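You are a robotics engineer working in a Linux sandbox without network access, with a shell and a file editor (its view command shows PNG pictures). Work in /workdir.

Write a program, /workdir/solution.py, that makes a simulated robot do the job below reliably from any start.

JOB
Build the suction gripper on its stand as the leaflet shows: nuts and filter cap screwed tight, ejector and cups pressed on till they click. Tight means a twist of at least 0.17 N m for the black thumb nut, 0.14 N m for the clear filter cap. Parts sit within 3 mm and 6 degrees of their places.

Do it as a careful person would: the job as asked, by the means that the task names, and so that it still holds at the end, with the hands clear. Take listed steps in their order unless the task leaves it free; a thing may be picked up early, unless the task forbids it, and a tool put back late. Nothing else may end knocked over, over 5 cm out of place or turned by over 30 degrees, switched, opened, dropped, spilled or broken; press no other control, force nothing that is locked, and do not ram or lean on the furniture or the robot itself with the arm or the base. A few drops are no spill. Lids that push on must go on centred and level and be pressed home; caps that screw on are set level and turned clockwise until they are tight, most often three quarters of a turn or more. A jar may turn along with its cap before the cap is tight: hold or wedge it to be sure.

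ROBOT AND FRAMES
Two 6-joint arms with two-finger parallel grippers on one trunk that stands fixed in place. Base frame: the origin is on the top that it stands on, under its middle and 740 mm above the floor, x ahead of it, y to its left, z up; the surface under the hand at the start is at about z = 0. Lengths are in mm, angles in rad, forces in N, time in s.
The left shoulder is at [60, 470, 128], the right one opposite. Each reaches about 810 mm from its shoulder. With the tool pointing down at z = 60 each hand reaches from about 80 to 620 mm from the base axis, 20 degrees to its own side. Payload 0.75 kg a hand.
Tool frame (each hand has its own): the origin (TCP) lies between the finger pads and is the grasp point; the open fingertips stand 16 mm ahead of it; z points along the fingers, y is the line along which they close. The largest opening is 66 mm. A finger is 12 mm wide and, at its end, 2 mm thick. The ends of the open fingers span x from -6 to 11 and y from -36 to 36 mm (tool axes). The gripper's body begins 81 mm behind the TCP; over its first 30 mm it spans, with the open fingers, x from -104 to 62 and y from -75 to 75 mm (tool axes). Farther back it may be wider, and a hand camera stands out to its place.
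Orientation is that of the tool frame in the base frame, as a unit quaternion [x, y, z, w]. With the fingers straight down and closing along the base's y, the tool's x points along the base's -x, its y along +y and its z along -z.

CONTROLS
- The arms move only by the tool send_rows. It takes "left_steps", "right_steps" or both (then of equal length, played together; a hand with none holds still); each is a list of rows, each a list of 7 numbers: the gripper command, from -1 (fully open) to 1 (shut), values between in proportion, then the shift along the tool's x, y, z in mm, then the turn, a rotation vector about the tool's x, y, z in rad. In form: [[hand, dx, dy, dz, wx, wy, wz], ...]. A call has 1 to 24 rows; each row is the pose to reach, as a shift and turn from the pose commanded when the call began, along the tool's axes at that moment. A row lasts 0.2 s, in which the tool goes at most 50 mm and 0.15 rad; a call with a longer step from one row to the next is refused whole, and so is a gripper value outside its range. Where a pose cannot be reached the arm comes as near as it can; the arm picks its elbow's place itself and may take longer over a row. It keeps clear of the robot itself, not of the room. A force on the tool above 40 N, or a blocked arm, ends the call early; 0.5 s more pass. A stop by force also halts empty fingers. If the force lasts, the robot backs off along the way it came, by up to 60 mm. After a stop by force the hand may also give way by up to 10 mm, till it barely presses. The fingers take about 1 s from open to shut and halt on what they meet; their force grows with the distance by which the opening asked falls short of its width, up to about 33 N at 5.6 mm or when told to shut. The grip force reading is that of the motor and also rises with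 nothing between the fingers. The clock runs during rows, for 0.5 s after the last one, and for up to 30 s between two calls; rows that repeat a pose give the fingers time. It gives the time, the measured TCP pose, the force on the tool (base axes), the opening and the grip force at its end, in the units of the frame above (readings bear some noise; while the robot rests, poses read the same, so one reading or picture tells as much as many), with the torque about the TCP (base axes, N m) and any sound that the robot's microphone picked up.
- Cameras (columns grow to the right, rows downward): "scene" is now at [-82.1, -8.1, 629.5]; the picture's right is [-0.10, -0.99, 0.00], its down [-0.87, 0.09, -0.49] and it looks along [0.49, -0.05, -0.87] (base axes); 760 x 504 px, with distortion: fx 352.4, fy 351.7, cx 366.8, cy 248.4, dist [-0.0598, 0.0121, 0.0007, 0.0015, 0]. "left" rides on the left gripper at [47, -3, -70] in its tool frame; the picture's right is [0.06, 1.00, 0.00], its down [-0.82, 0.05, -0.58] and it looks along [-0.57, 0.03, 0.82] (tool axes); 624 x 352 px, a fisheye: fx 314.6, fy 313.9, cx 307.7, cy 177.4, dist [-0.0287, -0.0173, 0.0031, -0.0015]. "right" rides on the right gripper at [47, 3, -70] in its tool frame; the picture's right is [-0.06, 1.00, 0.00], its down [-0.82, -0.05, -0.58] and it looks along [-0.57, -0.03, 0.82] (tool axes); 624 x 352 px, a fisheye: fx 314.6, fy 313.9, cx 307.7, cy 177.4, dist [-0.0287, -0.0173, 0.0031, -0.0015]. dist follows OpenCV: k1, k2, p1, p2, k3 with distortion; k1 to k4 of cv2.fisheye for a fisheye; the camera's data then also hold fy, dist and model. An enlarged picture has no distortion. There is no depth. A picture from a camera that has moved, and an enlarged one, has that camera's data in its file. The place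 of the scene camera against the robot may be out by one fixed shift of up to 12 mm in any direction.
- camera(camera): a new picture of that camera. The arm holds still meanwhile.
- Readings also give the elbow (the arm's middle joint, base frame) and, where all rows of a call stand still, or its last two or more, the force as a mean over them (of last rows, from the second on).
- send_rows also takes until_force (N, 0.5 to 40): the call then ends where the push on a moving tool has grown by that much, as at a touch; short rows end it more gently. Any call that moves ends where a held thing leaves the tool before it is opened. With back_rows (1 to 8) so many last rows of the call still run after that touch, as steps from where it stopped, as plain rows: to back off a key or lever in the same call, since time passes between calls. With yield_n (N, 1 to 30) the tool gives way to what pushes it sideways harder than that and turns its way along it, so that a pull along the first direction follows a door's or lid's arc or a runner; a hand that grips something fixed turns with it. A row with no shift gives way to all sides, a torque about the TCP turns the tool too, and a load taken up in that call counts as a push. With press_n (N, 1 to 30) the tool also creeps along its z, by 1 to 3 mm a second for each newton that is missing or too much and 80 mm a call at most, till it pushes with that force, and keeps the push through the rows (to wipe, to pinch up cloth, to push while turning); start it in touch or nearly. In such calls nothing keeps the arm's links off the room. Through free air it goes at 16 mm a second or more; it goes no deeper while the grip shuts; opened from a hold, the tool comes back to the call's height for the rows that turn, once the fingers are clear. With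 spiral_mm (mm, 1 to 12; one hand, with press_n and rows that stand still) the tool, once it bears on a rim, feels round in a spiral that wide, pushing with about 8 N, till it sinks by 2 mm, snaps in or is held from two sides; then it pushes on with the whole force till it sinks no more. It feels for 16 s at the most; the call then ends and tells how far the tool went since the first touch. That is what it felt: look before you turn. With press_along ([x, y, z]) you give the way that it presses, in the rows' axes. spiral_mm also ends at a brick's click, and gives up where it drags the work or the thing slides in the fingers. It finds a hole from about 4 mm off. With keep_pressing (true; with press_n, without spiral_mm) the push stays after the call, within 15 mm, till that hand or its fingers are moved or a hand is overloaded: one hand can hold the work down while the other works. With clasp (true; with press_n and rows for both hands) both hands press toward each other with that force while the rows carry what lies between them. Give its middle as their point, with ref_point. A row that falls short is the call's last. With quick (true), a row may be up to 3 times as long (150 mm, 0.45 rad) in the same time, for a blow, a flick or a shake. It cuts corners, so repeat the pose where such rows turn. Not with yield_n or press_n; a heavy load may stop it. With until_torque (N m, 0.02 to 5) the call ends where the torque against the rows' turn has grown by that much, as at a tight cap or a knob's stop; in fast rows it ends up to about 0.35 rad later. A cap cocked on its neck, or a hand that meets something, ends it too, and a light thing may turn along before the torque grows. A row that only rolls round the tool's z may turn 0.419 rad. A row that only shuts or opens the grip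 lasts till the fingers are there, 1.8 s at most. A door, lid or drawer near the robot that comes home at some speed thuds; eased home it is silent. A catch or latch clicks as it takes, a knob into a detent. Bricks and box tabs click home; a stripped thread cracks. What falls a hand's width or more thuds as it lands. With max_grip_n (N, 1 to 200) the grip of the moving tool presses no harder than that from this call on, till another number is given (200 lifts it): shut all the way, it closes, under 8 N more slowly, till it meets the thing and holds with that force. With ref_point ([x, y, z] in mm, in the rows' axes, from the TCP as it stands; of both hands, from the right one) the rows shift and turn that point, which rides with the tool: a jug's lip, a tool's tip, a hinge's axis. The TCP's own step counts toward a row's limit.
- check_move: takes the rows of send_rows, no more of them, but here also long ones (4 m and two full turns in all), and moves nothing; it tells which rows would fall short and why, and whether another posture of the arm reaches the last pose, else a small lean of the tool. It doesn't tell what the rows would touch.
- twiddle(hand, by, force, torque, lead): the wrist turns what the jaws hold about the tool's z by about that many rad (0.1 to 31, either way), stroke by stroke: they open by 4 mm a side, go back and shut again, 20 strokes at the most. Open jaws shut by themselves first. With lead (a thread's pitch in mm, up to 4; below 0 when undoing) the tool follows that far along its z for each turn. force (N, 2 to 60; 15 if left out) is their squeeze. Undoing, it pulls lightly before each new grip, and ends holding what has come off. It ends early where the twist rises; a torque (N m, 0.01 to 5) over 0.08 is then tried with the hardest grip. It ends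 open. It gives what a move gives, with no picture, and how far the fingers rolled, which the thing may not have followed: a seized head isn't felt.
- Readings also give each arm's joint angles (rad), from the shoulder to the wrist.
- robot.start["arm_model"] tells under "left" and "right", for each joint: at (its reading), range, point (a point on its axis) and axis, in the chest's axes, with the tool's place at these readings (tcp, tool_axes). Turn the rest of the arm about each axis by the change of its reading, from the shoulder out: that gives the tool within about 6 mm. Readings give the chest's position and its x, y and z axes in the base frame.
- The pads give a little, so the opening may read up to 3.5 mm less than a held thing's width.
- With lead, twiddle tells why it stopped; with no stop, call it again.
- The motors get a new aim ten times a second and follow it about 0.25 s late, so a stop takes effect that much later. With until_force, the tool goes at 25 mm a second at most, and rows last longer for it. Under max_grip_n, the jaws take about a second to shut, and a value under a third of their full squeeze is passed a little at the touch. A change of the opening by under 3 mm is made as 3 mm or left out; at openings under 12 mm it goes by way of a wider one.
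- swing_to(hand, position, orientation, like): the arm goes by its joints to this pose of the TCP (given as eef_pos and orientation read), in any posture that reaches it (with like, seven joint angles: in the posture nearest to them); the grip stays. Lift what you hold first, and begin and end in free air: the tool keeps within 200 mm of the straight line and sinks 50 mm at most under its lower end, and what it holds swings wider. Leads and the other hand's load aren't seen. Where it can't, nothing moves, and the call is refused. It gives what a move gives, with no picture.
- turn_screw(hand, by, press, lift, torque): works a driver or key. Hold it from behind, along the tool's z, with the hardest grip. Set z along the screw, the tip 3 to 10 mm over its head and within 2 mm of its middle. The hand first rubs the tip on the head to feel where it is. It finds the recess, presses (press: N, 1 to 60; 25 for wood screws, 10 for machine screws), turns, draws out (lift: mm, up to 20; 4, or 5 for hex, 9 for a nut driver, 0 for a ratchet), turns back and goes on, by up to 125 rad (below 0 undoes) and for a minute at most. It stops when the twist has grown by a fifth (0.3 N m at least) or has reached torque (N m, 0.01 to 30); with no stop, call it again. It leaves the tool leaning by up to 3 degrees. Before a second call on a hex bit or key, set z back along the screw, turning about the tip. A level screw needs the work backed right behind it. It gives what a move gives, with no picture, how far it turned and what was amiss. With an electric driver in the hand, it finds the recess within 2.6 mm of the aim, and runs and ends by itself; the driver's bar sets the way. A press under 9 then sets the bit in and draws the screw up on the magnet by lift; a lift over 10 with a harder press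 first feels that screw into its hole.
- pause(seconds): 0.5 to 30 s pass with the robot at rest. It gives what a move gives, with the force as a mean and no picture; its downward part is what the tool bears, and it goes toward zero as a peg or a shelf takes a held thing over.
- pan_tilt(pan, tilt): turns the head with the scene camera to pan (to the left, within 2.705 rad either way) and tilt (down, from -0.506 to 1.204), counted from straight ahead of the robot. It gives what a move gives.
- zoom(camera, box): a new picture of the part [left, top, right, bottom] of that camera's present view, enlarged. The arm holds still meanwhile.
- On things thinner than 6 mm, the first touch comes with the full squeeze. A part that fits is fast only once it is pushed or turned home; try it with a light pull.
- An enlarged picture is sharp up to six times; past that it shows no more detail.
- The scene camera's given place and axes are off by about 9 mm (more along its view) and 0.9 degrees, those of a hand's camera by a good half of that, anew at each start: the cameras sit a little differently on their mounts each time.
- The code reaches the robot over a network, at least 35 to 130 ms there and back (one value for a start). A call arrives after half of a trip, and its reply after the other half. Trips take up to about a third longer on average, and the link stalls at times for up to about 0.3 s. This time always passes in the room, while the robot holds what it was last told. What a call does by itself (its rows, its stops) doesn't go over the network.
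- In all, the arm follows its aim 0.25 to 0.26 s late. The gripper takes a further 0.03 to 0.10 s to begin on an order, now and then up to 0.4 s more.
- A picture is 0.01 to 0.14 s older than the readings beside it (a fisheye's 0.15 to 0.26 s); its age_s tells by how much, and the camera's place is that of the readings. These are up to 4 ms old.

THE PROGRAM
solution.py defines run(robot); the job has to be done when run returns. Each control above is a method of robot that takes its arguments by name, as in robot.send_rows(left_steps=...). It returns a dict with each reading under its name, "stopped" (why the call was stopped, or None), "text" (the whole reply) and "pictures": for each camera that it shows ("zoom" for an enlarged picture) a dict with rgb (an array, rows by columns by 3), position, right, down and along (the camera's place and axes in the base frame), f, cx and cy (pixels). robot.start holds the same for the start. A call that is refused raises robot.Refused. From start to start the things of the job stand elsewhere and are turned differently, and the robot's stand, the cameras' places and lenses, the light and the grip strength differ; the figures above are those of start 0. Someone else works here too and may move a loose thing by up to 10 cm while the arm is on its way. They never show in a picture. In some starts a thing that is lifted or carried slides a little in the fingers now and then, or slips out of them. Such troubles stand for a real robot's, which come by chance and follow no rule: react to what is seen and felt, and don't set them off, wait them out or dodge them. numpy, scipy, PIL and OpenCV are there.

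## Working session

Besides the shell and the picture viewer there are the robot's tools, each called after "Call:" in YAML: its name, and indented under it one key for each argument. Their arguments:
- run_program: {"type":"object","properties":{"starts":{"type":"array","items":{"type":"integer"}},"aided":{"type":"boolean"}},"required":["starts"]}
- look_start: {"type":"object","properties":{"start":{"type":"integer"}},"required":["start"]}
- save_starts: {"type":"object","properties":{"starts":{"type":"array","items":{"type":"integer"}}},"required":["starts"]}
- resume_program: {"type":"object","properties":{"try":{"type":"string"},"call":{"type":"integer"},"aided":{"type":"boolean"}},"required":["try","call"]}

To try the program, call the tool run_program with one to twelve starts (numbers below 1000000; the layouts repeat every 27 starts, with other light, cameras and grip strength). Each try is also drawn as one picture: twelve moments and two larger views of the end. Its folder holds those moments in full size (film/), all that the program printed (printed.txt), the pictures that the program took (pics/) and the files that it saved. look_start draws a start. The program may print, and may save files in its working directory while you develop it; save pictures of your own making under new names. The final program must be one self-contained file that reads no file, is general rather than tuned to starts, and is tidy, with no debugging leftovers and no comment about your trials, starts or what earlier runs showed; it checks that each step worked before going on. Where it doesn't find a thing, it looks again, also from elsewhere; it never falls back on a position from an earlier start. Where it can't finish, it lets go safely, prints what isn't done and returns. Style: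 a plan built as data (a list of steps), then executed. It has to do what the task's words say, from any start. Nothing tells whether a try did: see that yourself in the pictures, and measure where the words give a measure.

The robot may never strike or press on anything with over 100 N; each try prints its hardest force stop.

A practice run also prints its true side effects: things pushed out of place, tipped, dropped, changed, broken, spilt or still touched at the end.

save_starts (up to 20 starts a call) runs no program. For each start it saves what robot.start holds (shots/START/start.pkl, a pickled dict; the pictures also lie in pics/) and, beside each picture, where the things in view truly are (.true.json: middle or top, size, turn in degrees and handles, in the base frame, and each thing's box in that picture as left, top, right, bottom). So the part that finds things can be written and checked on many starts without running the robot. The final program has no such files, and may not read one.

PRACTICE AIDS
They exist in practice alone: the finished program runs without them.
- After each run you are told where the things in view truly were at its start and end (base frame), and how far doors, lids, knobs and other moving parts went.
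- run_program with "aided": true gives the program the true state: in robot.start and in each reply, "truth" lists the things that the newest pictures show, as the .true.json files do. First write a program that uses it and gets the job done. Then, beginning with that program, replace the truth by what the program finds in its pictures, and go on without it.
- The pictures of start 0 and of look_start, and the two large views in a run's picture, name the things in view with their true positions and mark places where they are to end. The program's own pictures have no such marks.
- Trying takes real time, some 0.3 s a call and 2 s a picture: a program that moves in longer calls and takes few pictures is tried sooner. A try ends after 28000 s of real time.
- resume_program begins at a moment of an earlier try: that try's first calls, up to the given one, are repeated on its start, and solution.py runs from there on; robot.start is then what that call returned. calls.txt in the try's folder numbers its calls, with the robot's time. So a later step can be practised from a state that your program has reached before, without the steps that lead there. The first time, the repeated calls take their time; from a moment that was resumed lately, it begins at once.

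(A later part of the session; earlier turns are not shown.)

```bash
cd /workdir && sed -n 1,420p solution.py
```

```text
"""Builds the suction gripper on its stand, as its leaflet shows.

The head camera surveys the bench and the hand cameras correct the arms' readings. Each part is found by fitting
its drawing to the pictures, stood up if it lies, measured in the fingers, lined up by sight and then pushed or
screwed home. PLAN, at the end, lists the steps; each is checked before the next one begins.
"""
import collections
import contextlib
import functools
import itertools

import cv2
import numpy as np
from scipy.linalg import block_diag
from scipy.spatial import ConvexHull
from scipy.spatial.transform import Rotation

DEGREE = np.pi / 180


# ---------------------------------------------------------------- rigid motions

UP = np.array([0.0, 0.0, 1.0])


def rot(vector):
    return cv2.Rodrigues(np.asarray(vector, float))[0]


def rot_x(angle):
    return rot([angle, 0.0, 0.0])


def rot_y(angle):
    return rot([0.0, angle, 0.0])


def rot_z(angle):
    return rot([0.0, 0.0, angle])


def turn_of(matrix):
    return Rotation.from_matrix(matrix[:3, :3]).as_rotvec()


def frame(turn=None, place=(0.0, 0.0, 0.0)):
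    pose = np.eye(4)
    if turn is not None:
        pose[:3, :3] = turn
    pose[:3, 3] = place
    return pose


def shift(x=0.0, y=0.0, z=0.0):
    return frame(None, (x, y, z))


def raised(poses, height):
    return shift(z=height) @ poses


def inverse(pose):
    return frame(pose[:3, :3].T, -pose[:3, :3].T @ pose[:3, 3])


def apply(pose, points):
    return np.asarray(points, float) @ pose[:3, :3].T + pose[:3, 3]


def nudged(pose, step):
    """The pose after a small shift and turn along its own axes."""
    return pose @ frame(rot(step[3:]), step[:3])


def offset(pose, origin):
    """Shift and turn from origin to pose, along the axes of origin."""
    relative = inverse(origin) @ pose
    return np.r_[relative[:3, 3], turn_of(relative)]


def gap(pose, origin):
    """Shift and turn from origin to pose, along the base's axes."""
    return np.r_[pose[:3, 3] - origin[:3, 3], turn_of(pose[:3, :3] @ origin[:3, :3].T)]


def unit(vectors):
    vectors = np.asarray(vectors, float)
    return vectors / np.maximum(np.linalg.norm(vectors, axis=-1, keepdims=True), 1e-9)


def norm(vector):
    return float(np.linalg.norm(vector))


def angle_between(a, b):
    return float(np.arccos(np.clip(unit(a) @ unit(b), -1, 1)))


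def swing(a, b):
    """The shortest turn that takes direction a to direction b."""
    axis = np.cross(a, b)
    if norm(axis) < 1e-9:
        axis = np.cross(a, [0.6, 0.8, 0.01])
    return rot(unit(axis) * angle_between(a, b))


def tilt_of(pose):
    return angle_between(pose[:3, 2], UP)


def heading(vector):
    return float(np.arctan2(vector[1], vector[0]))


# ---------------------------------------------------------------- solids and their edges

PAINTS = ("plain", "red", "yellow", "blue", "pink", "dark", "light", "grey")


class Prism:
    """A convex solid, given by its corners."""

    def __init__(self, corners, paint="plain"):
        self.paint = PAINTS.index(paint)
        self.corners = np.array(corners, float)
        hull = ConvexHull(self.corners)
        planes = hull.equations
        self.planes = planes[np.unique(planes.round(3), axis=0, return_index=True)[1]]
        self.faces, self.lines = self.corners[hull.simplices], []
        for face, neighbours in enumerate(hull.neighbors):
            for other in neighbours[neighbours > face]:
                if planes[face, :3] @ planes[other, :3] < 0.97:
                    a, b = np.intersect1d(hull.simplices[face], hull.simplices[other])
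                    self.lines.append((self.corners[a], self.corners[b], planes[face], planes[other]))

    def edges(self, eye, step):
        for a, b, one, other in self.lines:
            facing = [plane[:3] @ eye + plane[3] > 0 for plane in (one, other)]
            if any(facing):
                yield line_edge(a, b, unit(one[:3] + other[:3]), step, 0 if all(facing) else self.paint)

    def hides(self, points, rays):
        height = points @ self.planes[:, :3].T + self.planes[:, 3]
        rate = rays @ self.planes[:, :3].T
        cut = -height / np.where(np.abs(rate) < 1e-9, 1e-9, rate)
        enter = np.where(rate <= -1e-9, cut, 0).max(1)
        return np.maximum(enter, 0) < np.where(rate > -1e-9, cut, 1).min(1)

    def skin(self, step):
        patches = []
        for face in self.faces:
            sides = np.linalg.norm(np.roll(face, 1, 0) - np.roll(face, -1, 0), axis=1)
            corner, a, b = np.roll(face, -sides.argmax(), 0)
            u, v = np.meshgrid(*[np.linspace(0, 1, int(norm(end - corner) / step) + 2) for end in (a, b)])
            inside = u + v < 1.001
            patches.append(corner + np.outer(u[inside], a - corner) + np.outer(v[inside], b - corner))
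        return np.unique(np.vstack(patches).round(2), axis=0)


def block(x, y, z, paint="plain"):
    return Prism([(a, b, c) for a in x for b in y for c in z], paint)


class Lathe:
    """A solid of revolution about an upright axis; its outline is a rising list of (radius, height).

    Seen from the side, the creases of a shiny one are lost in its highlight.
    """

    def __init__(self, outline, paint="plain", at=(0.0, 0.0), shiny=False):
        self.paint, self.shiny = PAINTS.index(paint), shiny
        self.outline = np.array(outline, float)
        self.at = np.r_[at, 0.0]
        low, high = self.outline[:-1], self.outline[1:]
        rising = high[:, 1] - low[:, 1] > 1e-3
        self.low, self.high = low[rising], high[rising]
        self.slope = (self.high[:, 0] - self.low[:, 0]) / (self.high[:, 1] - self.low[:, 1])
        along = unit(high - low)
        self.normals = np.vstack([[0, -1], np.c_[along[:, 1], -along[:, 0]], [0, 1]])

    def edges(self, eye, step):
        eye = eye - self.at
        for (radius, z), below, above in zip(self.outline, self.normals, self.normals[1:]):
            if below @ above < 0.9:
                points, tangents, radial = circle(radius, z, step)
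                sight = eye - points
                facing = [(radial * sight).sum(1) * n[0] + sight[:, 2] * n[1] > 0 for n in (below, above)]
                out = unit(below + above)
                seen = facing[0] | facing[1]
                if self.shiny and abs(eye[2] - z) < 0.45 * norm(eye):
                    seen = (facing[0] != facing[1]) & (radial @ unit(eye) < 0.8)
                paint = np.where(facing[0] & facing[1], 0, self.paint)
                yield points[seen] + self.at, tangents[seen], (radial * out[0] + UP * out[1])[seen], paint[seen]
        away, bearing = max(np.hypot(eye[0], eye[1]), 1e-6), heading(eye)
        for low, high, slope in zip(self.low, self.high, self.slope):
            cosine = (low[0] + slope * (eye[2] - low[1])) / away
            if abs(cosine) < 1:
                for side in (-1, 1):
                    angle = bearing + side * np.arccos(cosine)
                    radial = np.array([np.cos(angle), np.sin(angle), 0.0])
                    a, b = (self.at + radial * r + UP * z for r, z in (low, high))
                    yield line_edge(a, b, unit(radial - UP * slope), step, self.paint)

    def hides(self, points, rays):
        points = points - self.at
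        climb = np.where(np.abs(rays[:, 2:]) < 1e-6, 1e-6, rays[:, 2:])
        a, b = (self.low[:, 1] - points[:, 2:]) / climb, (self.high[:, 1] - points[:, 2:]) / climb
        first, last = np.maximum(np.minimum(a, b), 0), np.minimum(np.maximum(a, b), 1)
        radius, growth = self.low[:, 0] + self.slope * (points[:, 2:] - self.low[:, 1]), self.slope * climb
        square = (rays[:, :2] ** 2).sum(1)[:, None] - growth ** 2
        linear = (rays[:, :2] * points[:, :2]).sum(1)[:, None] - radius * growth
        fixed = (points[:, :2] ** 2).sum(1)[:, None] - radius ** 2
        nearest = np.clip(-linear / np.maximum(square, 1e-9), first, last)
        least = np.min([square * t * t + 2 * linear * t + fixed for t in (first, last, nearest)], 0)
        return ((least < 0) & (first < last)).any(1)

    def skin(self, step):
        rings = []
        closed = np.vstack([[0.5, self.outline[0, 1]], self.outline, [0.5, self.outline[-1, 1]]])
        for a, b in zip(closed, closed[1:]):
            for share in np.linspace(0, 1, int(norm(b - a) / step) + 1, endpoint=False):
                rings.append(circle(*(a + share * (b - a)), step)[0])
        return np.vstack(rings) + self.at


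class Opening:
    """The rim of a round hole or a square pocket in a level face."""

    def __init__(self, at, size, paint="plain", facing=1):
        self.at, self.size, self.paint, self.facing = np.array(at, float), size, PAINTS.index(paint), facing

    def edges(self, eye, step):
        if (eye[2] - self.at[2]) * self.facing < 0.15 * norm(eye - self.at):
            return
        lift = UP * self.facing * 0.3
        if np.isscalar(self.size):
            points, tangents, radial = circle(self.size, 0.0, step / 1.5)
            yield points + self.at, tangents, unit(lift - radial), np.full(len(points), self.paint)
        else:
            corners = np.array([[1, 1, 0], [-1, 1, 0], [-1, -1, 0], [1, -1, 0]]) * np.r_[self.size, 0]
            for a, b in zip(corners, np.roll(corners, -1, 0)):
                yield line_edge(a + self.at, b + self.at, unit(lift - unit(a + b)), step, self.paint)


def circle(radius, z, step):
    angles = np.linspace(0, 2 * np.pi, max(8, int(2 * np.pi * radius / step)), endpoint=False)
    radial = np.c_[np.cos(angles), np.sin(angles), np.zeros(len(angles))]
    return radial * radius + UP * z, np.c_[-radial[:, 1], radial[:, 0], radial[:, 2]], radial


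def line_edge(a, b, out, step, paint):
    count = max(1, int(norm(b - a) / step))
    shares = (np.arange(count)[:, None] + 0.5) / count
    return a + shares * (b - a), np.tile(unit(b - a), (count, 1)), np.tile(out, (count, 1)), np.full(count, paint)


class Shape:
    """A rigid thing made of solids and openings; its rough solids take up room, but their edges aren't sought."""

    def __init__(self, *pieces, rough=(), spacing=2.5):
        self.pieces = pieces
        self.solids = [piece for piece in (*pieces, *rough) if not isinstance(piece, Opening)]
        self.skin = np.vstack([solid.skin(spacing) for solid in self.solids])
        self.dots = np.vstack([solid.skin(2.5 * spacing) for solid in self.solids])
        self.low, self.high = self.skin.min(0), self.skin.max(0)
        self.middle = (self.low + self.high) / 2
        self.radius = float(np.linalg.norm(self.skin - self.middle, axis=1).max())

    def edges(self, eye, step):
        """Points, tangents, outward directions and paints of the edges that face the eye."""
        found = [edge for piece in self.pieces for edge in piece.edges(eye, step)]
        return [np.concatenate(column) for column in zip(*found)]

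    def hides(self, points, eye):
        rays = eye - points
        share = np.clip(((self.middle - points) * rays).sum(1) / (rays ** 2).sum(1), 0, 1)
        near = np.linalg.norm(points + share[:, None] * rays - self.middle, axis=1) < self.radius + 1
        hidden = np.zeros(len(points), bool)
        if near.any():
            hidden[near] = np.any([solid.hides(points[near], rays[near]) for solid in self.solids], 0)
        return hidden


class Squashed:
    """A soft shape that is pressed flatter along one direction."""

    def __init__(self, shape, across):
        self.shape, self.middle, self.radius = shape, shape.middle, shape.radius
        self.forth = shift(*shape.middle) @ frame(np.eye(3) - 0.2 * np.outer(across, across)) @ shift(*-shape.middle)
        self.back = np.linalg.inv(self.forth)

    def edges(self, eye, step):
        points, tangents, outs, paints = self.shape.edges(apply(self.back, eye), step)
        return apply(self.forth, points), tangents @ self.forth[:3, :3].T, outs, paints

    def hides(self, points, eye):
        return self.shape.hides(apply(self.back, points), apply(self.back, eye))


class Body:
    """A shape at a pose."""

    def __init__(self, shape, pose):
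        self.shape, self.pose = shape, pose

    @property
    def middle(self):
        return apply(self.pose, self.shape.middle)

    @property
    def skin(self):
        return apply(self.pose, self.shape.skin)


# ---------------------------------------------------------------- drawings (mm; z is up as built)

PIN_PLACES = ((-43.0, 0.0), (81.0, -20.0))
STUD_PLACES = ((-104.0, 0.0), (18.0, 0.0))
PLUNGER_PLACES = ((-68.0, 16.0), (-18.0, 16.0), (-68.0, -16.0), (-18.0, -16.0))
BOSS_PLACE, POCKET_PLACE = (101.0, 0.0), (59.0, 5.0)
STAND_TOP = 28.0

STAND = Shape(
    block((-108, 107), (-45, 45), (0, 10.6), "grey"),
    block((-93, -23), (-24, 24), (10.6, 27), "light"),
    block((47, 97), (-27, 24), (10.6, 27), "light"),
    block((-130.6, 130.2), (-13, 13), (0, 2.3), "grey"),
    *[Lathe([(3, 27), (3, 40.2), (1.3, 43)], at=place) for place in PIN_PLACES])
MANIFOLD = Shape(
    block((-121, 121), (-28, 28), (0, 20), "blue"),
    Lathe([(12, 20), (12, 27), (11, 28), (3, 28), (3, 37.5), (1.6, 40)], at=BOSS_PLACE),
    *[Lathe([(7, 20), (7, 23), (3, 23), (3, 44), (2, 46)], at=place) for place in STUD_PLACES],
    *[Opening((*place, 20), 5.35) for place in PLUNGER_PLACES],
    *[Opening((*place, 20), 3.5) for place in PIN_PLACES],
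    Opening((*POCKET_PLACE, 20), (5.4, 12.4)))
KEEPER = Shape(
    block((-74, 74), (-26, 26), (0, 8), "light"),
    *[Opening((x, y, 8), 5.5) for x in (-25, 25) for y in (-16, 16)],
    *[Opening((x, 0, 8), 3.5) for x in (-61, 61)])
KEEPER_REST = Shape(block((-60, 60), (-17, 17), (0, 12), "pink"))
LONG_TRAY = Shape(
    block((-120, 120), (-30, 30), (0, 14), "pink"),
    Opening((-2, 0, 14), 8.0), Opening((100, 5, 14), (6.0, 13.0)))
WIDE_TRAY = Shape(
    block((-95, 95), (-45, 45), (0, 18), "pink"),
    *[Opening((x, y, 18), radius) for x in (-69, -23, 23, 69) for y, radius in ((24, 8.0), (-24, 5.7))])
PLUNGER = Shape(
    Lathe([(4.2, 0), (5, 1), (5, 12), (8, 12), (8, 15), (5, 15), (5, 29)], "yellow", shiny=True),
    Lathe([(4.8, 29), (4.8, 42)], shiny=True),
    Lathe([(5, 42), (5, 44.5), (3, 46), (3, 52.7), (1.6, 55)], "yellow", shiny=True))
NUT = Shape(Lathe([(7, 0), (7, 5), (11.8, 5), (11.8, 14.7)], "dark"),
            Opening((0, 0, 14.7), 3.2), Opening((0, 0, 0), 4.0, facing=-1))
NUT_BORE = Shape(*NUT.pieces[1:], rough=NUT.solids)
FILTER = Shape(Lathe([(7, 0), (7, 22)], "grey"), Opening((0, 0, 22), 3.5), Opening((0, 0, 0), 3.5, facing=-1))
CAP = Shape(Lathe([(16.3, 0), (16.3, 13.4)], "dark"), Lathe([(15.9, 13.4), (15.9, 34.3)], "grey"),
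            Opening((0, 0, 0), 12.5, facing=-1), rough=[Lathe([(12, 34), (12, 36)])])
CUP = Shape(Lathe([(7, 0), (7, 11), (10.5, 14), (8.1, 17), (10.5, 20), (8.1, 22.5), (11, 27)], "red"),
            Opening((0, 0, 0), 3.2, facing=-1))
EJECTOR = Shape(
    block((-9, 9), (-20, 20), (8, 37), "grey"), block((-5, 5), (-7, 17), (0, 8), "dark"),
    Lathe([(6.9, 37), (6.9, 55.5)], "yellow", at=(0, 9.7)),
    Lathe([(5.2, 37), (5.2, 44), (4.3, 44), (4.3, 53)], at=(0, -10.7)),
    Lathe([(4.6, 53), (4.6, 56)], "blue", at=(0, -10.7)))
LEAFLET = Shape(Prism([(x, y, z) for x in (-210, 210) for y, z in ((0, 0), (146, 265), (193, 0))], "grey"), spacing=3)
ARM_BASE = Shape(
    Prism([(a * x, b * y, z) for x, y in ((101.6, 42.1), (42.1, 101.6))
           for a in (-1, 1) for b in (-1, 1) for z in (0, 7.5)], "dark"),
    block((-140, -60), (-55.3, 55.3), (0, 7.5), "dark"),
    rough=[Lathe([(68, 7), (68, 128)]), block((-200, -62), (-47, 47), (0, 70))], spacing=3)
ARM_GUARD = Shape(Lathe([(111, 0), (111, 70)]), spacing=3)
MAST = Shape(
    Lathe([(54, 0), (54, 12)], at=(4, 0)), block((-42, 46), (-42, 42), (0, 70)),
    Prism([(x, y, z) for x, z in ((-40, 70), (30, 70), (-125, 420), (-60, 420)) for y in (-24, 24)]), spacing=3)


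@functools.cache
def hand_shape(opening):
    """A hand in its tool frame, with its fingers so many mm apart."""
    blade = [(x, y, z) for z, xs, ys in ((16, (-1.6, 8.5), (0, 1.5)), (-25, (-16.5, 16.5), (4.3, 19.3)))
             for x in xs for y in ys]
    root = [(x, y, z) for z, half, outer in ((-24, 16.5, 20), (-38, 24, 29), (-81, 30, 29))
            for x in (-half, half) for y in (4.5, outer)]
    blades, roots = ([Prism([(x, side * (y + opening / 2), z) for x, y, z in corners], "dark") for side in (-1, 1)]
                     for corners in (blade, root))
    spur = Prism([(x, y, z) for x, z in ((-102, -96), (-64, -114), (-73, -134), (-111, -117)) for y in (-21, 21)])
    palm = [block((-28, 28), (-66, 66), (-105, -81)), block((-32, 32), (-32, 32), (-200, -105)), spur]
    return Shape(*blades, rough=[*roots, *palm], spacing=16)


@functools.cache
def hand_points(opening):
    """Points on the fingers' blades, and on the rest of the hand with its camera."""
    solids = [*hand_shape(opening).solids, block((32, 62), (-14, 14), (-105, -62))]
    return [np.vstack([solid.skin(step) for solid in group]) for group, step in ((solids[:2], 5), (solids[2:], 18))]


# ---------------------------------------------------------------- pictures and model fitting

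BENCH_COLOUR = np.array([135.0, 152.0, 141.0])
FAINTEST_EDGE = 0.09
DRAWS = np.vstack([np.zeros(6), np.random.default_rng(0).normal(size=(3000, 6))])


def neutral(warm, cool):
    return [(0.055 + 0.6 * warm + 0.4 * cool) / 0.06, (0.13 - warm) / 0.1, (cool + 0.2) / 0.1, (0.25 - cool) / 0.1]


# Each test takes log(red / green), log(blue / green) and the log of the brightness against the bench's.
PAINT_TESTS = {
    "red": lambda warm, cool, level: [(warm - 2 * cool - 0.6) / 0.35, (warm - 0.42) / 0.2],
    "yellow": lambda warm, cool, level: [(-0.33 - cool) / 0.25, (0.45 - warm) / 0.2, (warm + 0.08) / 0.1],
    "blue": lambda warm, cool, level: [(cool - warm - 0.4) / 0.3],
    "pink": lambda warm, cool, level: [(warm - 0.12) / 0.12, (cool + 0.02) / 0.06, (0.65 - warm) / 0.2],
    "dark": lambda warm, cool, level: [(-0.66 - level) / 0.4, (0.2 - np.abs(warm)) / 0.15, (0.2 - np.abs(cool)) / 0.15],
    "light": lambda warm, cool, level: [(level + 0.2) / 0.3, *neutral(warm, cool)],
    "grey": lambda warm, cool, level: neutral(warm, cool),
    "bench": lambda warm, cool, level: [-neutral(warm, cool)[0], (0.08 - cool) / 0.1, (cool + 0.3) / 0.1],
}
```

Call:
run_program:
  starts: [26,155,156,157,158,159,160,162,163,164]

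```text
start 26: the program ran to its end; ended at 1598 s after 866 calls; force stops 0; side effects: none; picture: runs/056_start26/film.png
truly, at the start (base frame, mm): blue manifold middle [193.0, 274.0, 23.0], turned 96.0 degrees; keeper plate middle [297.0, 235.0, 16.0], turned -98.0 degrees; white filter middle [514.0, -330.0, 11.0], turned -23.0 degrees; brass plunger middle [179.0, -360.0, 28.0], turned 22.0 degrees; brass plunger middle [110.0, -270.0, 28.0], turned 103.0 degrees; brass plunger middle [163.0, -127.0, 28.0], turned 9.0 degrees; brass plunger middle [218.0, -184.0, 28.0], turned 21.0 degrees; black thumb nut middle [293.0, -97.0, 20.0], turned -50.0 degrees; black thumb nut middle [206.0, -433.0, 8.0], turned -149.0 degrees; clear filter cap middle [444.0, -258.0, 16.0], turned 87.0 degrees; vacuum ejector middle [327.0, -220.0, 9.0], turned 51.0 degrees; red suction cup middle [349.0, -271.0, 24.0], turned 75.0 degrees; red suction cup middle [150.0, -75.0, 10.0], turned 49.0 degrees; red suction cup middle [433.0, -322.0, 10.0], turned 133.0 degrees; red suction cup middle [195.0, -239.0, 10.0], turned -121.0 degrees; fittings holder middle [369.0, -359.0, 7.0], turned -95.0 degrees
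truly, at the end (base frame, mm): blue manifold middle [295.0, -72.0, 51.0], turned -90.0 degrees; keeper plate middle [295.0, -29.0, 55.0], turned 90.0 degrees; white filter middle [295.0, -172.0, 67.0], turned -126.0 degrees; brass plunger middle [279.0, -53.0, 64.0], turned 165.0 degrees; brass plunger middle [279.0, -4.0, 64.0], turned -150.0 degrees; brass plunger middle [311.0, -4.0, 64.0], turned -151.0 degrees; brass plunger middle [311.0, -54.0, 64.0], turned -82.0 degrees; black thumb nut middle [295.0, 32.0, 67.0], turned 86.0 degrees; black thumb nut middle [295.0, -90.0, 66.0], turned -79.0 degrees; clear filter cap middle [295.0, -173.0, 66.0], turned 19.0 degrees; vacuum ejector middle [294.0, -131.0, 68.0], turned -90.0 degrees; red suction cup middle [279.0, -53.0, 95.0], turned 34.0 degrees; red suction cup middle [311.0, -4.0, 96.0], turned -40.0 degrees; red suction cup middle [279.0, -3.0, 95.0], turned 169.0 degrees; red suction cup middle [311.0, -54.0, 95.0], turned 20.0 degrees; fittings holder middle [368.0, -360.0, 7.0], turned -94.0 degrees
press on cup 3: the cup isn't where it was
The suction gripper is built.

start 155: the program ran to its end; ended at 1506 s after 835 calls; force stops 0; side effects: none; picture: runs/056_start155/film.png
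truly, at the start (base frame, mm): blue manifold middle [203.0, 290.0, 23.0], turned 52.0 degrees; keeper plate middle [355.0, 353.0, 16.0], turned -83.0 degrees; white filter middle [470.0, -122.0, 11.0], turned -30.0 degrees; brass plunger middle [187.0, -75.0, 28.0], turned -18.0 degrees; brass plunger middle [208.0, -26.0, 28.0], turned -136.0 degrees; brass plunger middle [586.0, -246.0, 28.0], turned 162.0 degrees; brass plunger middle [264.0, -398.0, 28.0], turned -96.0 degrees; black thumb nut middle [376.0, 69.0, 8.0], turned 48.0 degrees; black thumb nut middle [224.0, -138.0, 8.0], turned 88.0 degrees; clear filter cap middle [337.0, -123.0, 16.0], turned -131.0 degrees; vacuum ejector middle [501.0, -178.0, 9.0], turned -36.0 degrees; red suction cup middle [288.0, -406.0, 10.0], turned 8.0 degrees; red suction cup middle [206.0, -425.0, 10.0], turned -91.0 degrees; red suction cup middle [165.0, -289.0, 10.0], turned 129.0 degrees; red suction cup middle [314.0, -246.0, 10.0], turned 34.0 degrees; keeper rest middle [355.0, 353.0, 6.0], turned -83.0 degrees
truly, at the end (base frame, mm): blue manifold middle [295.0, 29.0, 51.0], turned -90.0 degrees; keeper plate middle [294.0, 71.0, 55.0], turned 90.0 degrees; white filter middle [295.0, -72.0, 67.0], turned -122.0 degrees; brass plunger middle [310.0, 46.0, 64.0], turned -124.0 degrees; brass plunger middle [311.0, 96.0, 64.0], turned 87.0 degrees; brass plunger middle [279.0, 97.0, 64.0], turned 118.0 degrees; brass plunger middle [279.0, 47.0, 64.0], turned 84.0 degrees; black thumb nut middle [295.0, 133.0, 66.0], turned -75.0 degrees; black thumb nut middle [295.0, 11.0, 66.0], turned 54.0 degrees; clear filter cap middle [295.0, -72.0, 66.0], turned -99.0 degrees; vacuum ejector middle [294.0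, -30.0, 68.0], turned -90.0 degrees; red suction cup middle [279.0, 97.0, 95.0], turned -138.0 degrees; red suction cup middle [278.0, 46.0, 95.0], turned 174.0 degrees; red suction cup middle [311.0, 96.0, 95.0], turned -34.0 degrees; red suction cup middle [310.0, 46.0, 95.0], turned -33.0 degrees; keeper rest middle [354.0, 353.0, 6.0], turned -84.0 degrees
The suction gripper is built.

start 156: the program ran to its end; ended at 1792 s after 987 calls; force stops 0; side effects: none; picture: runs/056_start156/film.png
truly, at the start (base frame, mm): blue manifold middle [246.0, 321.0, 23.0], turned -114.0 degrees; keeper plate middle [391.0, 268.0, 16.0], turned -114.0 degrees; white filter middle [180.0, -187.0, 11.0], turned -136.0 degrees; brass plunger middle [116.0, -28.0, 28.0], turned -41.0 degrees; brass plunger middle [464.0, -166.0, 28.0], turned 69.0 degrees; brass plunger middle [187.0, -327.0, 28.0], turned 93.0 degrees; brass plunger middle [58.0, -325.0, 28.0], turned -73.0 degrees; black thumb nut middle [419.0, -60.0, 8.0], turned 157.0 degrees; black thumb nut middle [319.0, -96.0, 8.0], turned 75.0 degrees; clear filter cap middle [233.0, -110.0, 18.0], turned -43.0 degrees; vacuum ejector middle [600.0, -292.0, 9.0], turned 37.0 degrees; red suction cup middle [413.0, -442.0, 10.0], turned 87.0 degrees; red suction cup middle [202.0, 38.0, 10.0], turned 110.0 degrees; red suction cup middle [378.0, -411.0, 10.0], turned -43.0 degrees; red suction cup middle [418.0, -366.0, 10.0], turned -21.0 degrees; keeper rest middle [391.0, 268.0, 6.0], turned -114.0 degrees
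truly, at the end (base frame, mm): blue manifold middle [295.0, 29.0, 51.0], turned -90.0 degrees; keeper plate middle [294.0, 72.0, 55.0], turned 90.0 degrees; white filter middle [295.0, -72.0, 67.0], turned 72.0 degrees; brass plunger middle [310.0, 97.0, 64.0], turned -29.0 degrees; brass plunger middle [310.0, 47.0, 64.0], turned -36.0 degrees; brass plunger middle [279.0, 97.0, 64.0], turned -164.0 degrees; brass plunger middle [279.0, 47.0, 64.0], turned 58.0 degrees; black thumb nut middle [295.0, 11.0, 66.0], turned -176.0 degrees; black thumb nut middle [295.0, 133.0, 66.0], turned -91.0 degrees; clear filter cap middle [295.0, -72.0, 66.0], turned -117.0 degrees; vacuum ejector middle [294.0, -30.0, 68.0], turned -90.0 degrees; red suction cup middle [278.0, 47.0, 96.0], turned 145.0 degrees; red suction cup middle [310.0, 97.0, 95.0], turned 38.0 degrees; red suction cup middle [279.0, 97.0, 95.0], turned 35.0 degrees; red suction cup middle [310.0, 47.0, 95.0], turned -24.0 degrees; fittings holder middle [376.0, -262.0, 7.0], turned -93.0 degrees
The suction gripper is built.

start 157: the program ran to its end; ended at 1503 s after 826 calls; force stops 0; side effects: none; picture: runs/056_start157/film.png
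truly, at the start (base frame, mm): blue manifold middle [101.0, 200.0, 23.0], turned -78.0 degrees; keeper plate middle [301.0, 269.0, 16.0], turned -66.0 degrees; white filter middle [372.0, 79.0, 11.0], turned -138.0 degrees; brass plunger middle [121.0, 6.0, 28.0], turned 134.0 degrees; brass plunger middle [271.0, -404.0, 28.0], turned 74.0 degrees; brass plunger middle [475.0, -445.0, 28.0], turned -127.0 degrees; brass plunger middle [166.0, -73.0, 28.0], turned 28.0 degrees; black thumb nut middle [311.0, -5.0, 20.0], turned 54.0 degrees; black thumb nut middle [382.0, 25.0, 8.0], turned -117.0 degrees; clear filter cap middle [183.0, -387.0, 18.0], turned 49.0 degrees; vacuum ejector middle [480.0, -318.0, 9.0], turned 10.0 degrees; red suction cup middle [167.0, 34.0, 10.0], turned 51.0 degrees; red suction cup middle [196.0, -228.0, 10.0], turned -96.0 degrees; red suction cup middle [315.0, -127.0, 10.0], turned 54.0 degrees; red suction cup middle [378.0, -77.0, 10.0], turned 171.0 degrees; keeper rest middle [301.0, 269.0, 6.0], turned -66.0 degrees
truly, at the end (base frame, mm): blue manifold middle [295.0, 29.0, 51.0], turned -90.0 degrees; keeper plate middle [295.0, 72.0, 55.0], turned -90.0 degrees; white filter middle [295.0, -72.0, 67.0], turned 31.0 degrees; brass plunger middle [311.0, 97.0, 64.0], turned 101.0 degrees; brass plunger middle [280.0, 47.0, 64.0], turned -103.0 degrees; brass plunger middle [279.0, 97.0, 64.0], turned -145.0 degrees; brass plunger middle [311.0, 47.0, 64.0], turned 20.0 degrees; black thumb nut middle [295.0, 11.0, 66.0], turned -99.0 degrees; black thumb nut middle [295.0, 133.0, 66.0], turned 122.0 degrees; clear filter cap middle [295.0, -72.0, 66.0], turned -98.0 degrees; vacuum ejector middle [295.0, -29.0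, 68.0], turned -90.0 degrees; red suction cup middle [279.0, 97.0, 95.0], turned -139.0 degrees; red suction cup middle [311.0, 47.0, 95.0], turned -19.0 degrees; red suction cup middle [280.0, 47.0, 95.0], turned -161.0 degrees; red suction cup middle [311.0, 97.0, 95.0], turned -34.0 degrees; fittings holder middle [380.0, -260.0, 7.0], turned -90.0 degrees
The suction gripper is built.

start 158: the program ran to its end; ended at 1843 s after 977 calls; force stops 0; side effects: none; picture: runs/056_start158/film.png
truly, at the start (base frame, mm): blue manifold middle [186.0, 167.0, 23.0], turned -24.0 degrees; keeper plate middle [359.0, 228.0, 16.0], turned -90.0 degrees; white filter middle [162.0, -301.0, 11.0], turned -105.0 degrees; brass plunger middle [77.0, -212.0, 28.0], turned 142.0 degrees; brass plunger middle [206.0, -153.0, 28.0], turned -150.0 degrees; brass plunger middle [586.0, -269.0, 28.0], turned 80.0 degrees; brass plunger middle [368.0, -519.0, 28.0], turned -60.0 degrees; black thumb nut middle [478.0, -318.0, 8.0], turned 112.0 degrees; black thumb nut middle [211.0, -52.0, 8.0], turned -147.0 degrees; clear filter cap middle [472.0, -479.0, 18.0], turned 149.0 degrees; vacuum ejector middle [277.0, -245.0, 9.0], turned -16.0 degrees; red suction cup middle [355.0, -160.0, 10.0], turned 48.0 degrees; red suction cup middle [331.0, -105.0, 22.0], turned -89.0 degrees; red suction cup middle [321.0, -482.0, 10.0], turned 11.0 degrees; red suction cup middle [234.0, -497.0, 14.0], turned -55.0 degrees; keeper rest middle [359.0, 228.0, 6.0], turned -90.0 degrees
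truly, at the end (base frame, mm): blue manifold middle [295.0, -71.0, 51.0], turned -90.0 degrees; keeper plate middle [295.0, -29.0, 55.0], turned -90.0 degrees; white filter middle [295.0, -172.0, 67.0], turned 64.0 degrees; brass plunger middle [280.0, -3.0, 64.0], turned 55.0 degrees; brass plunger middle [312.0, -3.0, 64.0], turned 102.0 degrees; brass plunger middle [280.0, -53.0, 64.0], turned -59.0 degrees; brass plunger middle [311.0, -53.0, 64.0], turned -151.0 degrees; black thumb nut middle [295.0, -89.0, 66.0], turned -49.0 degrees; black thumb nut middle [296.0, 33.0, 66.0], turned 122.0 degrees; clear filter cap middle [295.0, -172.0, 66.0], turned 16.0 degrees; vacuum ejector middle [294.0, -130.0, 69.0], turned -90.0 degrees; red suction cup middle [280.0, -53.0, 96.0], turned 147.0 degrees; red suction cup middle [280.0, -3.0, 96.0], turned -169.0 degrees; red suction cup middle [312.0, -4.0, 95.0], turned -41.0 degrees; red suction cup middle [312.0, -54.0, 95.0], turned -5.0 degrees; fittings holder middle [380.0, -360.0, 7.0], turned -90.0 degrees
put in plunger 3: the plunger slipped out of the fingers
press on cup 1: the cup isn't where it was
The suction gripper is built.

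start 159: the program ran to its end; ended at 3899 s after 1905 calls; force stops 0; side effects: none; picture: runs/056_start159/film.png
truly, at the start (base frame, mm): blue manifold middle [158.0, 182.0, 23.0], turned -116.0 degrees; keeper plate middle [452.0, 323.0, 16.0], turned -93.0 degrees; white filter middle [440.0, -253.0, 11.0], turned 13.0 degrees; brass plunger middle [298.0, -205.0, 28.0], turned 165.0 degrees; brass plunger middle [311.0, -165.0, 28.0], turned 57.0 degrees; brass plunger middle [400.0, -44.0, 28.0], turned -40.0 degrees; brass plunger middle [480.0, -339.0, 28.0], turned 146.0 degrees; black thumb nut middle [163.0, -243.0, 8.0], turned 178.0 degrees; black thumb nut middle [279.0, 26.0, 20.0], turned -82.0 degrees; clear filter cap middle [341.0, -447.0, 18.0], turned 81.0 degrees; vacuum ejector middle [273.0, -353.0, 9.0], turned 107.0 degrees; red suction cup middle [380.0, -160.0, 24.0], turned 67.0 degrees; red suction cup middle [291.0, -291.0, 10.0], turned 96.0 degrees; red suction cup middle [167.0, 22.0, 10.0], turned -30.0 degrees; red suction cup middle [333.0, -272.0, 10.0], turned -175.0 degrees; keeper rest middle [452.0, 323.0, 6.0], turned -93.0 degrees
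truly, at the end (base frame, mm): blue manifold middle [295.0, 29.0, 51.0], turned -90.0 degrees; keeper plate middle [295.0, 72.0, 55.0], turned 90.0 degrees; white filter middle [295.0, -72.0, 67.0], turned -140.0 degrees; brass plunger middle [279.0, 47.0, 64.0], turned -120.0 degrees; brass plunger middle [279.0, 97.0, 64.0], turned 152.0 degrees; brass plunger middle [311.0, 97.0, 64.0], turned 35.0 degrees; black thumb nut middle [295.0, 11.0, 66.0], turned -157.0 degrees; black thumb nut middle [296.0, 133.0, 67.0], turned 70.0 degrees; clear filter cap middle [295.0, -72.0, 66.0], turned 95.0 degrees; vacuum ejector middle [294.0, -30.0, 69.0], turned -90.0 degrees; red suction cup middle [279.0, 97.0, 95.0], turned -164.0 degrees; red suction cup middle [311.0, 97.0, 95.0], turned -37.0 degrees; red suction cup middle [457.0, 333.0, 22.0], turned 163.0 degrees; red suction cup middle [279.0, 47.0, 95.0], turned 4.0 degrees; keeper rest middle [452.0, 323.0, 6.0], turned -93.0 degrees; fittings holder middle [380.0, -260.0, 7.0], turned -90.0 degrees
press on cup 2: the cup slipped out of the fingers
press on cup 3: the cup slipped out of the fingers
press on cup 4: no cup is to be seen
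press on cup 4: no cup is to be seen
press on cup 4: no cup is to be seen
press on cup 4: no cup is to be seen
press on cup 4: no cup is to be seen
press on cup 4: no cup is to be seen
press on cup 4: no cup is to be seen
press on cup 4: no cup is to be seen
Not done: press on cup 4; take the hands clear

start 160: the program ran to its end; ended at 1622 s after 851 calls; force stops 0; side effects: none; picture: runs/056_start160/film.png
truly, at the start (base frame, mm): blue manifold middle [119.0, 257.0, 23.0], turned -39.0 degrees; keeper plate middle [355.0, 170.0, 16.0], turned -86.0 degrees; white filter middle [349.0, -463.0, 11.0], turned 4.0 degrees; brass plunger middle [119.0, 24.0, 28.0], turned -10.0 degrees; brass plunger middle [355.0, -17.0, 28.0], turned -135.0 degrees; brass plunger middle [27.0, -331.0, 28.0], turned 27.0 degrees; brass plunger middle [70.0, -303.0, 28.0], turned 72.0 degrees; black thumb nut middle [406.0, -461.0, 8.0], turned -147.0 degrees; black thumb nut middle [292.0, -208.0, 8.0], turned -149.0 degrees; clear filter cap middle [291.0, -146.0, 24.0], turned -96.0 degrees; vacuum ejector middle [504.0, -259.0, 9.0], turned -47.0 degrees; red suction cup middle [416.0, -400.0, 10.0], turned 119.0 degrees; red suction cup middle [333.0, -341.0, 22.0], turned 121.0 degrees; red suction cup middle [263.0, -147.0, 17.0], turned -71.0 degrees; red suction cup middle [269.0, -437.0, 10.0], turned 40.0 degrees; fittings holder middle [334.0, -240.0, 7.0], turned -92.0 degrees
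truly, at the end (base frame, mm): blue manifold middle [245.0, -21.0, 51.0], turned -90.0 degrees; keeper plate middle [245.0, 21.0, 55.0], turned 90.0 degrees; white filter middle [245.0, -123.0, 67.0], turned -8.0 degrees; brass plunger middle [261.0, 47.0, 64.0], turned 95.0 degrees; brass plunger middle [261.0, -4.0, 64.0], turned 45.0 degrees; brass plunger middle [229.0, -3.0, 64.0], turned 162.0 degrees; brass plunger middle [229.0, 47.0, 64.0], turned 179.0 degrees; black thumb nut middle [246.0, 83.0, 66.0], turned -164.0 degrees; black thumb nut middle [245.0, -39.0, 66.0], turned 102.0 degrees; clear filter cap middle [244.0, -122.0, 66.0], turned -55.0 degrees; vacuum ejector middle [244.0, -80.0, 69.0], turned -90.0 degrees; red suction cup middle [229.0, 47.0, 95.0], turned -159.0 degrees; red suction cup middle [261.0, 47.0, 95.0], turned -52.0 degrees; red suction cup middle [229.0, -3.0, 95.0], turned 137.0 degrees; red suction cup middle [261.0, -4.0, 95.0], turned 15.0 degrees; fittings holder middle [337.0, -241.0, 7.0], turned -96.0 degrees
clear the stand: the fingers didn't close on the cup as they should
clear the stand: the fingers didn't close on the cap as they should
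The suction gripper is built.

start 162: the program ran to its end; ended at 1471 s after 828 calls; force stops 0; side effects: none; picture: runs/056_start162/film.png
truly, at the start (base frame, mm): blue manifold middle [228.0, 283.0, 23.0], turned -70.0 degrees; keeper plate middle [372.0, 337.0, 16.0], turned -95.0 degrees; white filter middle [394.0, -463.0, 11.0], turned 176.0 degrees; brass plunger middle [378.0, -38.0, 28.0], turned 132.0 degrees; brass plunger middle [69.0, -18.0, 28.0], turned -166.0 degrees; brass plunger middle [410.0, -103.0, 28.0], turned -139.0 degrees; brass plunger middle [275.0, -398.0, 28.0], turned -137.0 degrees; black thumb nut middle [186.0, -165.0, 8.0], turned 23.0 degrees; black thumb nut middle [204.0, -49.0, 8.0], turned 32.0 degrees; clear filter cap middle [470.0, -174.0, 18.0], turned 10.0 degrees; vacuum ejector middle [95.0, -278.0, 9.0], turned -141.0 degrees; red suction cup middle [201.0, -1.0, 10.0], turned 153.0 degrees; red suction cup middle [331.0, -416.0, 10.0], turned 6.0 degrees; red suction cup middle [213.0, -123.0, 10.0], turned -35.0 degrees; red suction cup middle [159.0, -59.0, 10.0], turned -91.0 degrees; leaflet middle [559.0, 80.0, 133.0], turned -97.0 degrees
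truly, at the end (base frame, mm): blue manifold middle [295.0, 29.0, 51.0], turned -90.0 degrees; keeper plate middle [295.0, 71.0, 55.0], turned 90.0 degrees; white filter middle [294.0, -71.0, 67.0], turned 84.0 degrees; brass plunger middle [310.0, 97.0, 64.0], turned -146.0 degrees; brass plunger middle [278.0, 47.0, 64.0], turned 29.0 degrees; brass plunger middle [310.0, 47.0, 64.0], turned 158.0 degrees; brass plunger middle [278.0, 97.0, 64.0], turned 11.0 degrees; black thumb nut middle [295.0, 11.0, 66.0], turned -42.0 degrees; black thumb nut middle [295.0, 133.0, 67.0], turned -116.0 degrees; clear filter cap middle [295.0, -72.0, 66.0], turned -56.0 degrees; vacuum ejector middle [294.0, -30.0, 68.0], turned -90.0 degrees; red suction cup middle [278.0, 47.0, 95.0], turned -115.0 degrees; red suction cup middle [310.0, 47.0, 95.0], turned 24.0 degrees; red suction cup middle [278.0, 97.0, 96.0], turned -176.0 degrees; red suction cup middle [310.0, 97.0, 95.0], turned 23.0 degrees; keeper rest middle [372.0, 337.0, 6.0], turned -95.0 degrees
The suction gripper is built.

start 163: the program ran to its end; ended at 1547 s after 862 calls; force stops 0; side effects: none; picture: runs/056_start163/film.png
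truly, at the start (base frame, mm): blue manifold middle [196.0, 223.0, 23.0], turned 52.0 degrees; keeper plate middle [351.0, 290.0, 16.0], turned -76.0 degrees; white filter middle [443.0, -279.0, 11.0], turned -1.0 degrees; brass plunger middle [203.0, 49.0, 28.0], turned -46.0 degrees; brass plunger middle [144.0, -261.0, 28.0], turned -65.0 degrees; brass plunger middle [240.0, -388.0, 28.0], turned -113.0 degrees; brass plunger middle [387.0, -455.0, 28.0], turned -2.0 degrees; black thumb nut middle [445.0, -363.0, 8.0], turned -141.0 degrees; black thumb nut middle [318.0, 7.0, 20.0], turned -126.0 degrees; clear filter cap middle [362.0, -191.0, 32.0], turned 13.0 degrees; vacuum ejector middle [525.0, -130.0, 9.0], turned 56.0 degrees; red suction cup middle [298.0, -137.0, 10.0], turned 141.0 degrees; red suction cup middle [202.0, -162.0, 10.0], turned 41.0 degrees; red suction cup middle [252.0, -111.0, 10.0], turned -159.0 degrees; red suction cup middle [158.0, -310.0, 10.0], turned 22.0 degrees; leaflet middle [514.0, 152.0, 133.0], turned -89.0 degrees
truly, at the end (base frame, mm): blue manifold middle [295.0, 29.0, 51.0], turned -90.0 degrees; keeper plate middle [295.0, 71.0, 55.0], turned 90.0 degrees; white filter middle [295.0, -72.0, 67.0], turned -27.0 degrees; brass plunger middle [311.0, 97.0, 64.0], turned -57.0 degrees; brass plunger middle [280.0, 97.0, 64.0], turned 24.0 degrees; brass plunger middle [279.0, 47.0, 64.0], turned 53.0 degrees; brass plunger middle [311.0, 47.0, 64.0], turned -121.0 degrees; black thumb nut middle [295.0, 11.0, 66.0], turned 95.0 degrees; black thumb nut middle [296.0, 133.0, 66.0], turned 67.0 degrees; clear filter cap middle [295.0, -72.0, 66.0], turned -46.0 degrees; vacuum ejector middle [294.0, -30.0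, 68.0], turned -90.0 degrees; red suction cup middle [311.0, 47.0, 95.0], turned -41.0 degrees; red suction cup middle [279.0, 47.0, 95.0], turned -168.0 degrees; red suction cup middle [280.0, 97.0, 95.0], turned -86.0 degrees; red suction cup middle [311.0, 97.0, 95.0], turned 17.0 degrees; keeper rest middle [350.0, 289.0, 6.0], turned -76.0 degrees
The suction gripper is built.

start 164: the program ran to its end; ended at 1358 s after 757 calls; force stops 0; side effects: none; picture: runs/056_start164/film.png
truly, at the start (base frame, mm): blue manifold middle [206.0, 237.0, 23.0], turned -123.0 degrees; keeper plate middle [361.0, 252.0, 16.0], turned -92.0 degrees; white filter middle [331.0, -327.0, 11.0], turned -151.0 degrees; brass plunger middle [527.0, -184.0, 28.0], turned 82.0 degrees; brass plunger middle [489.0, -262.0, 28.0], turned -53.0 degrees; brass plunger middle [123.0, -64.0, 28.0], turned 3.0 degrees; brass plunger middle [217.0, -125.0, 28.0], turned 92.0 degrees; black thumb nut middle [211.0, -70.0, 8.0], turned -161.0 degrees; black thumb nut middle [442.0, -314.0, 8.0], turned -13.0 degrees; clear filter cap middle [376.0, -187.0, 32.0], turned -92.0 degrees; vacuum ejector middle [243.0, -410.0, 9.0], turned 43.0 degrees; red suction cup middle [176.0, -201.0, 10.0], turned 85.0 degrees; red suction cup middle [385.0, -65.0, 10.0], turned 62.0 degrees; red suction cup middle [181.0, -16.0, 10.0], turned -35.0 degrees; red suction cup middle [280.0, 38.0, 22.0], turned 172.0 degrees; leaflet middle [515.0, 166.0, 133.0], turned -89.0 degrees
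truly, at the end (base frame, mm): blue manifold middle [295.0, 28.0, 51.0], turned -90.0 degrees; keeper plate middle [294.0, 71.0, 55.0], turned 90.0 degrees; white filter middle [295.0, -73.0, 67.0], turned 38.0 degrees; brass plunger middle [311.0, 46.0, 64.0], turned -9.0 degrees; brass plunger middle [279.0, 46.0, 64.0], turned 160.0 degrees; brass plunger middle [311.0, 96.0, 64.0], turned -12.0 degrees; brass plunger middle [279.0, 96.0, 64.0], turned -177.0 degrees; black thumb nut middle [295.0, 132.0, 66.0], turned 97.0 degrees; black thumb nut middle [295.0, 10.0, 67.0], turned 37.0 degrees; clear filter cap middle [295.0, -73.0, 66.0], turned -107.0 degrees; vacuum ejector middle [294.0, -31.0, 69.0], turned -90.0 degrees; red suction cup middle [279.0, 46.0, 95.0], turned -175.0 degrees; red suction cup middle [311.0, 46.0, 95.0], turned 26.0 degrees; red suction cup middle [311.0, 96.0, 95.0], turned 49.0 degrees; red suction cup middle [279.0, 96.0, 95.0], turned -151.0 degrees; fittings holder middle [380.0, -260.0, 7.0], turned -90.0 degrees
The suction gripper is built.
```

```bash
cd /workdir && ls runs/056_start159 && ls runs/056_start159/pics | wc -l && cat runs/056_start159/printed.txt && tail -5 runs/056_start159/calls.txt && cmp solution.py /tmp/final_056.py && echo same
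```

```text
calls.txt
film
film.png
pics
printed.txt
solution.py
1642
press on cup 2: the cup slipped out of the fingers
press on cup 3: the cup slipped out of the fingers
press on cup 4: no cup is to be seen
press on cup 4: no cup is to be seen
press on cup 4: no cup is to be seen
press on cup 4: no cup is to be seen
press on cup 4: no cup is to be seen
press on cup 4: no cup is to be seen
press on cup 4: no cup is to be seen
press on cup 4: no cup is to be seen
Not done: press on cup 4; take the hands clear
1901 3898.4 s zoom
1902 3898.5 s zoom
1903 3898.6 s zoom
1904 3898.8 s zoom
1905 3898.8 s zoom
same
```

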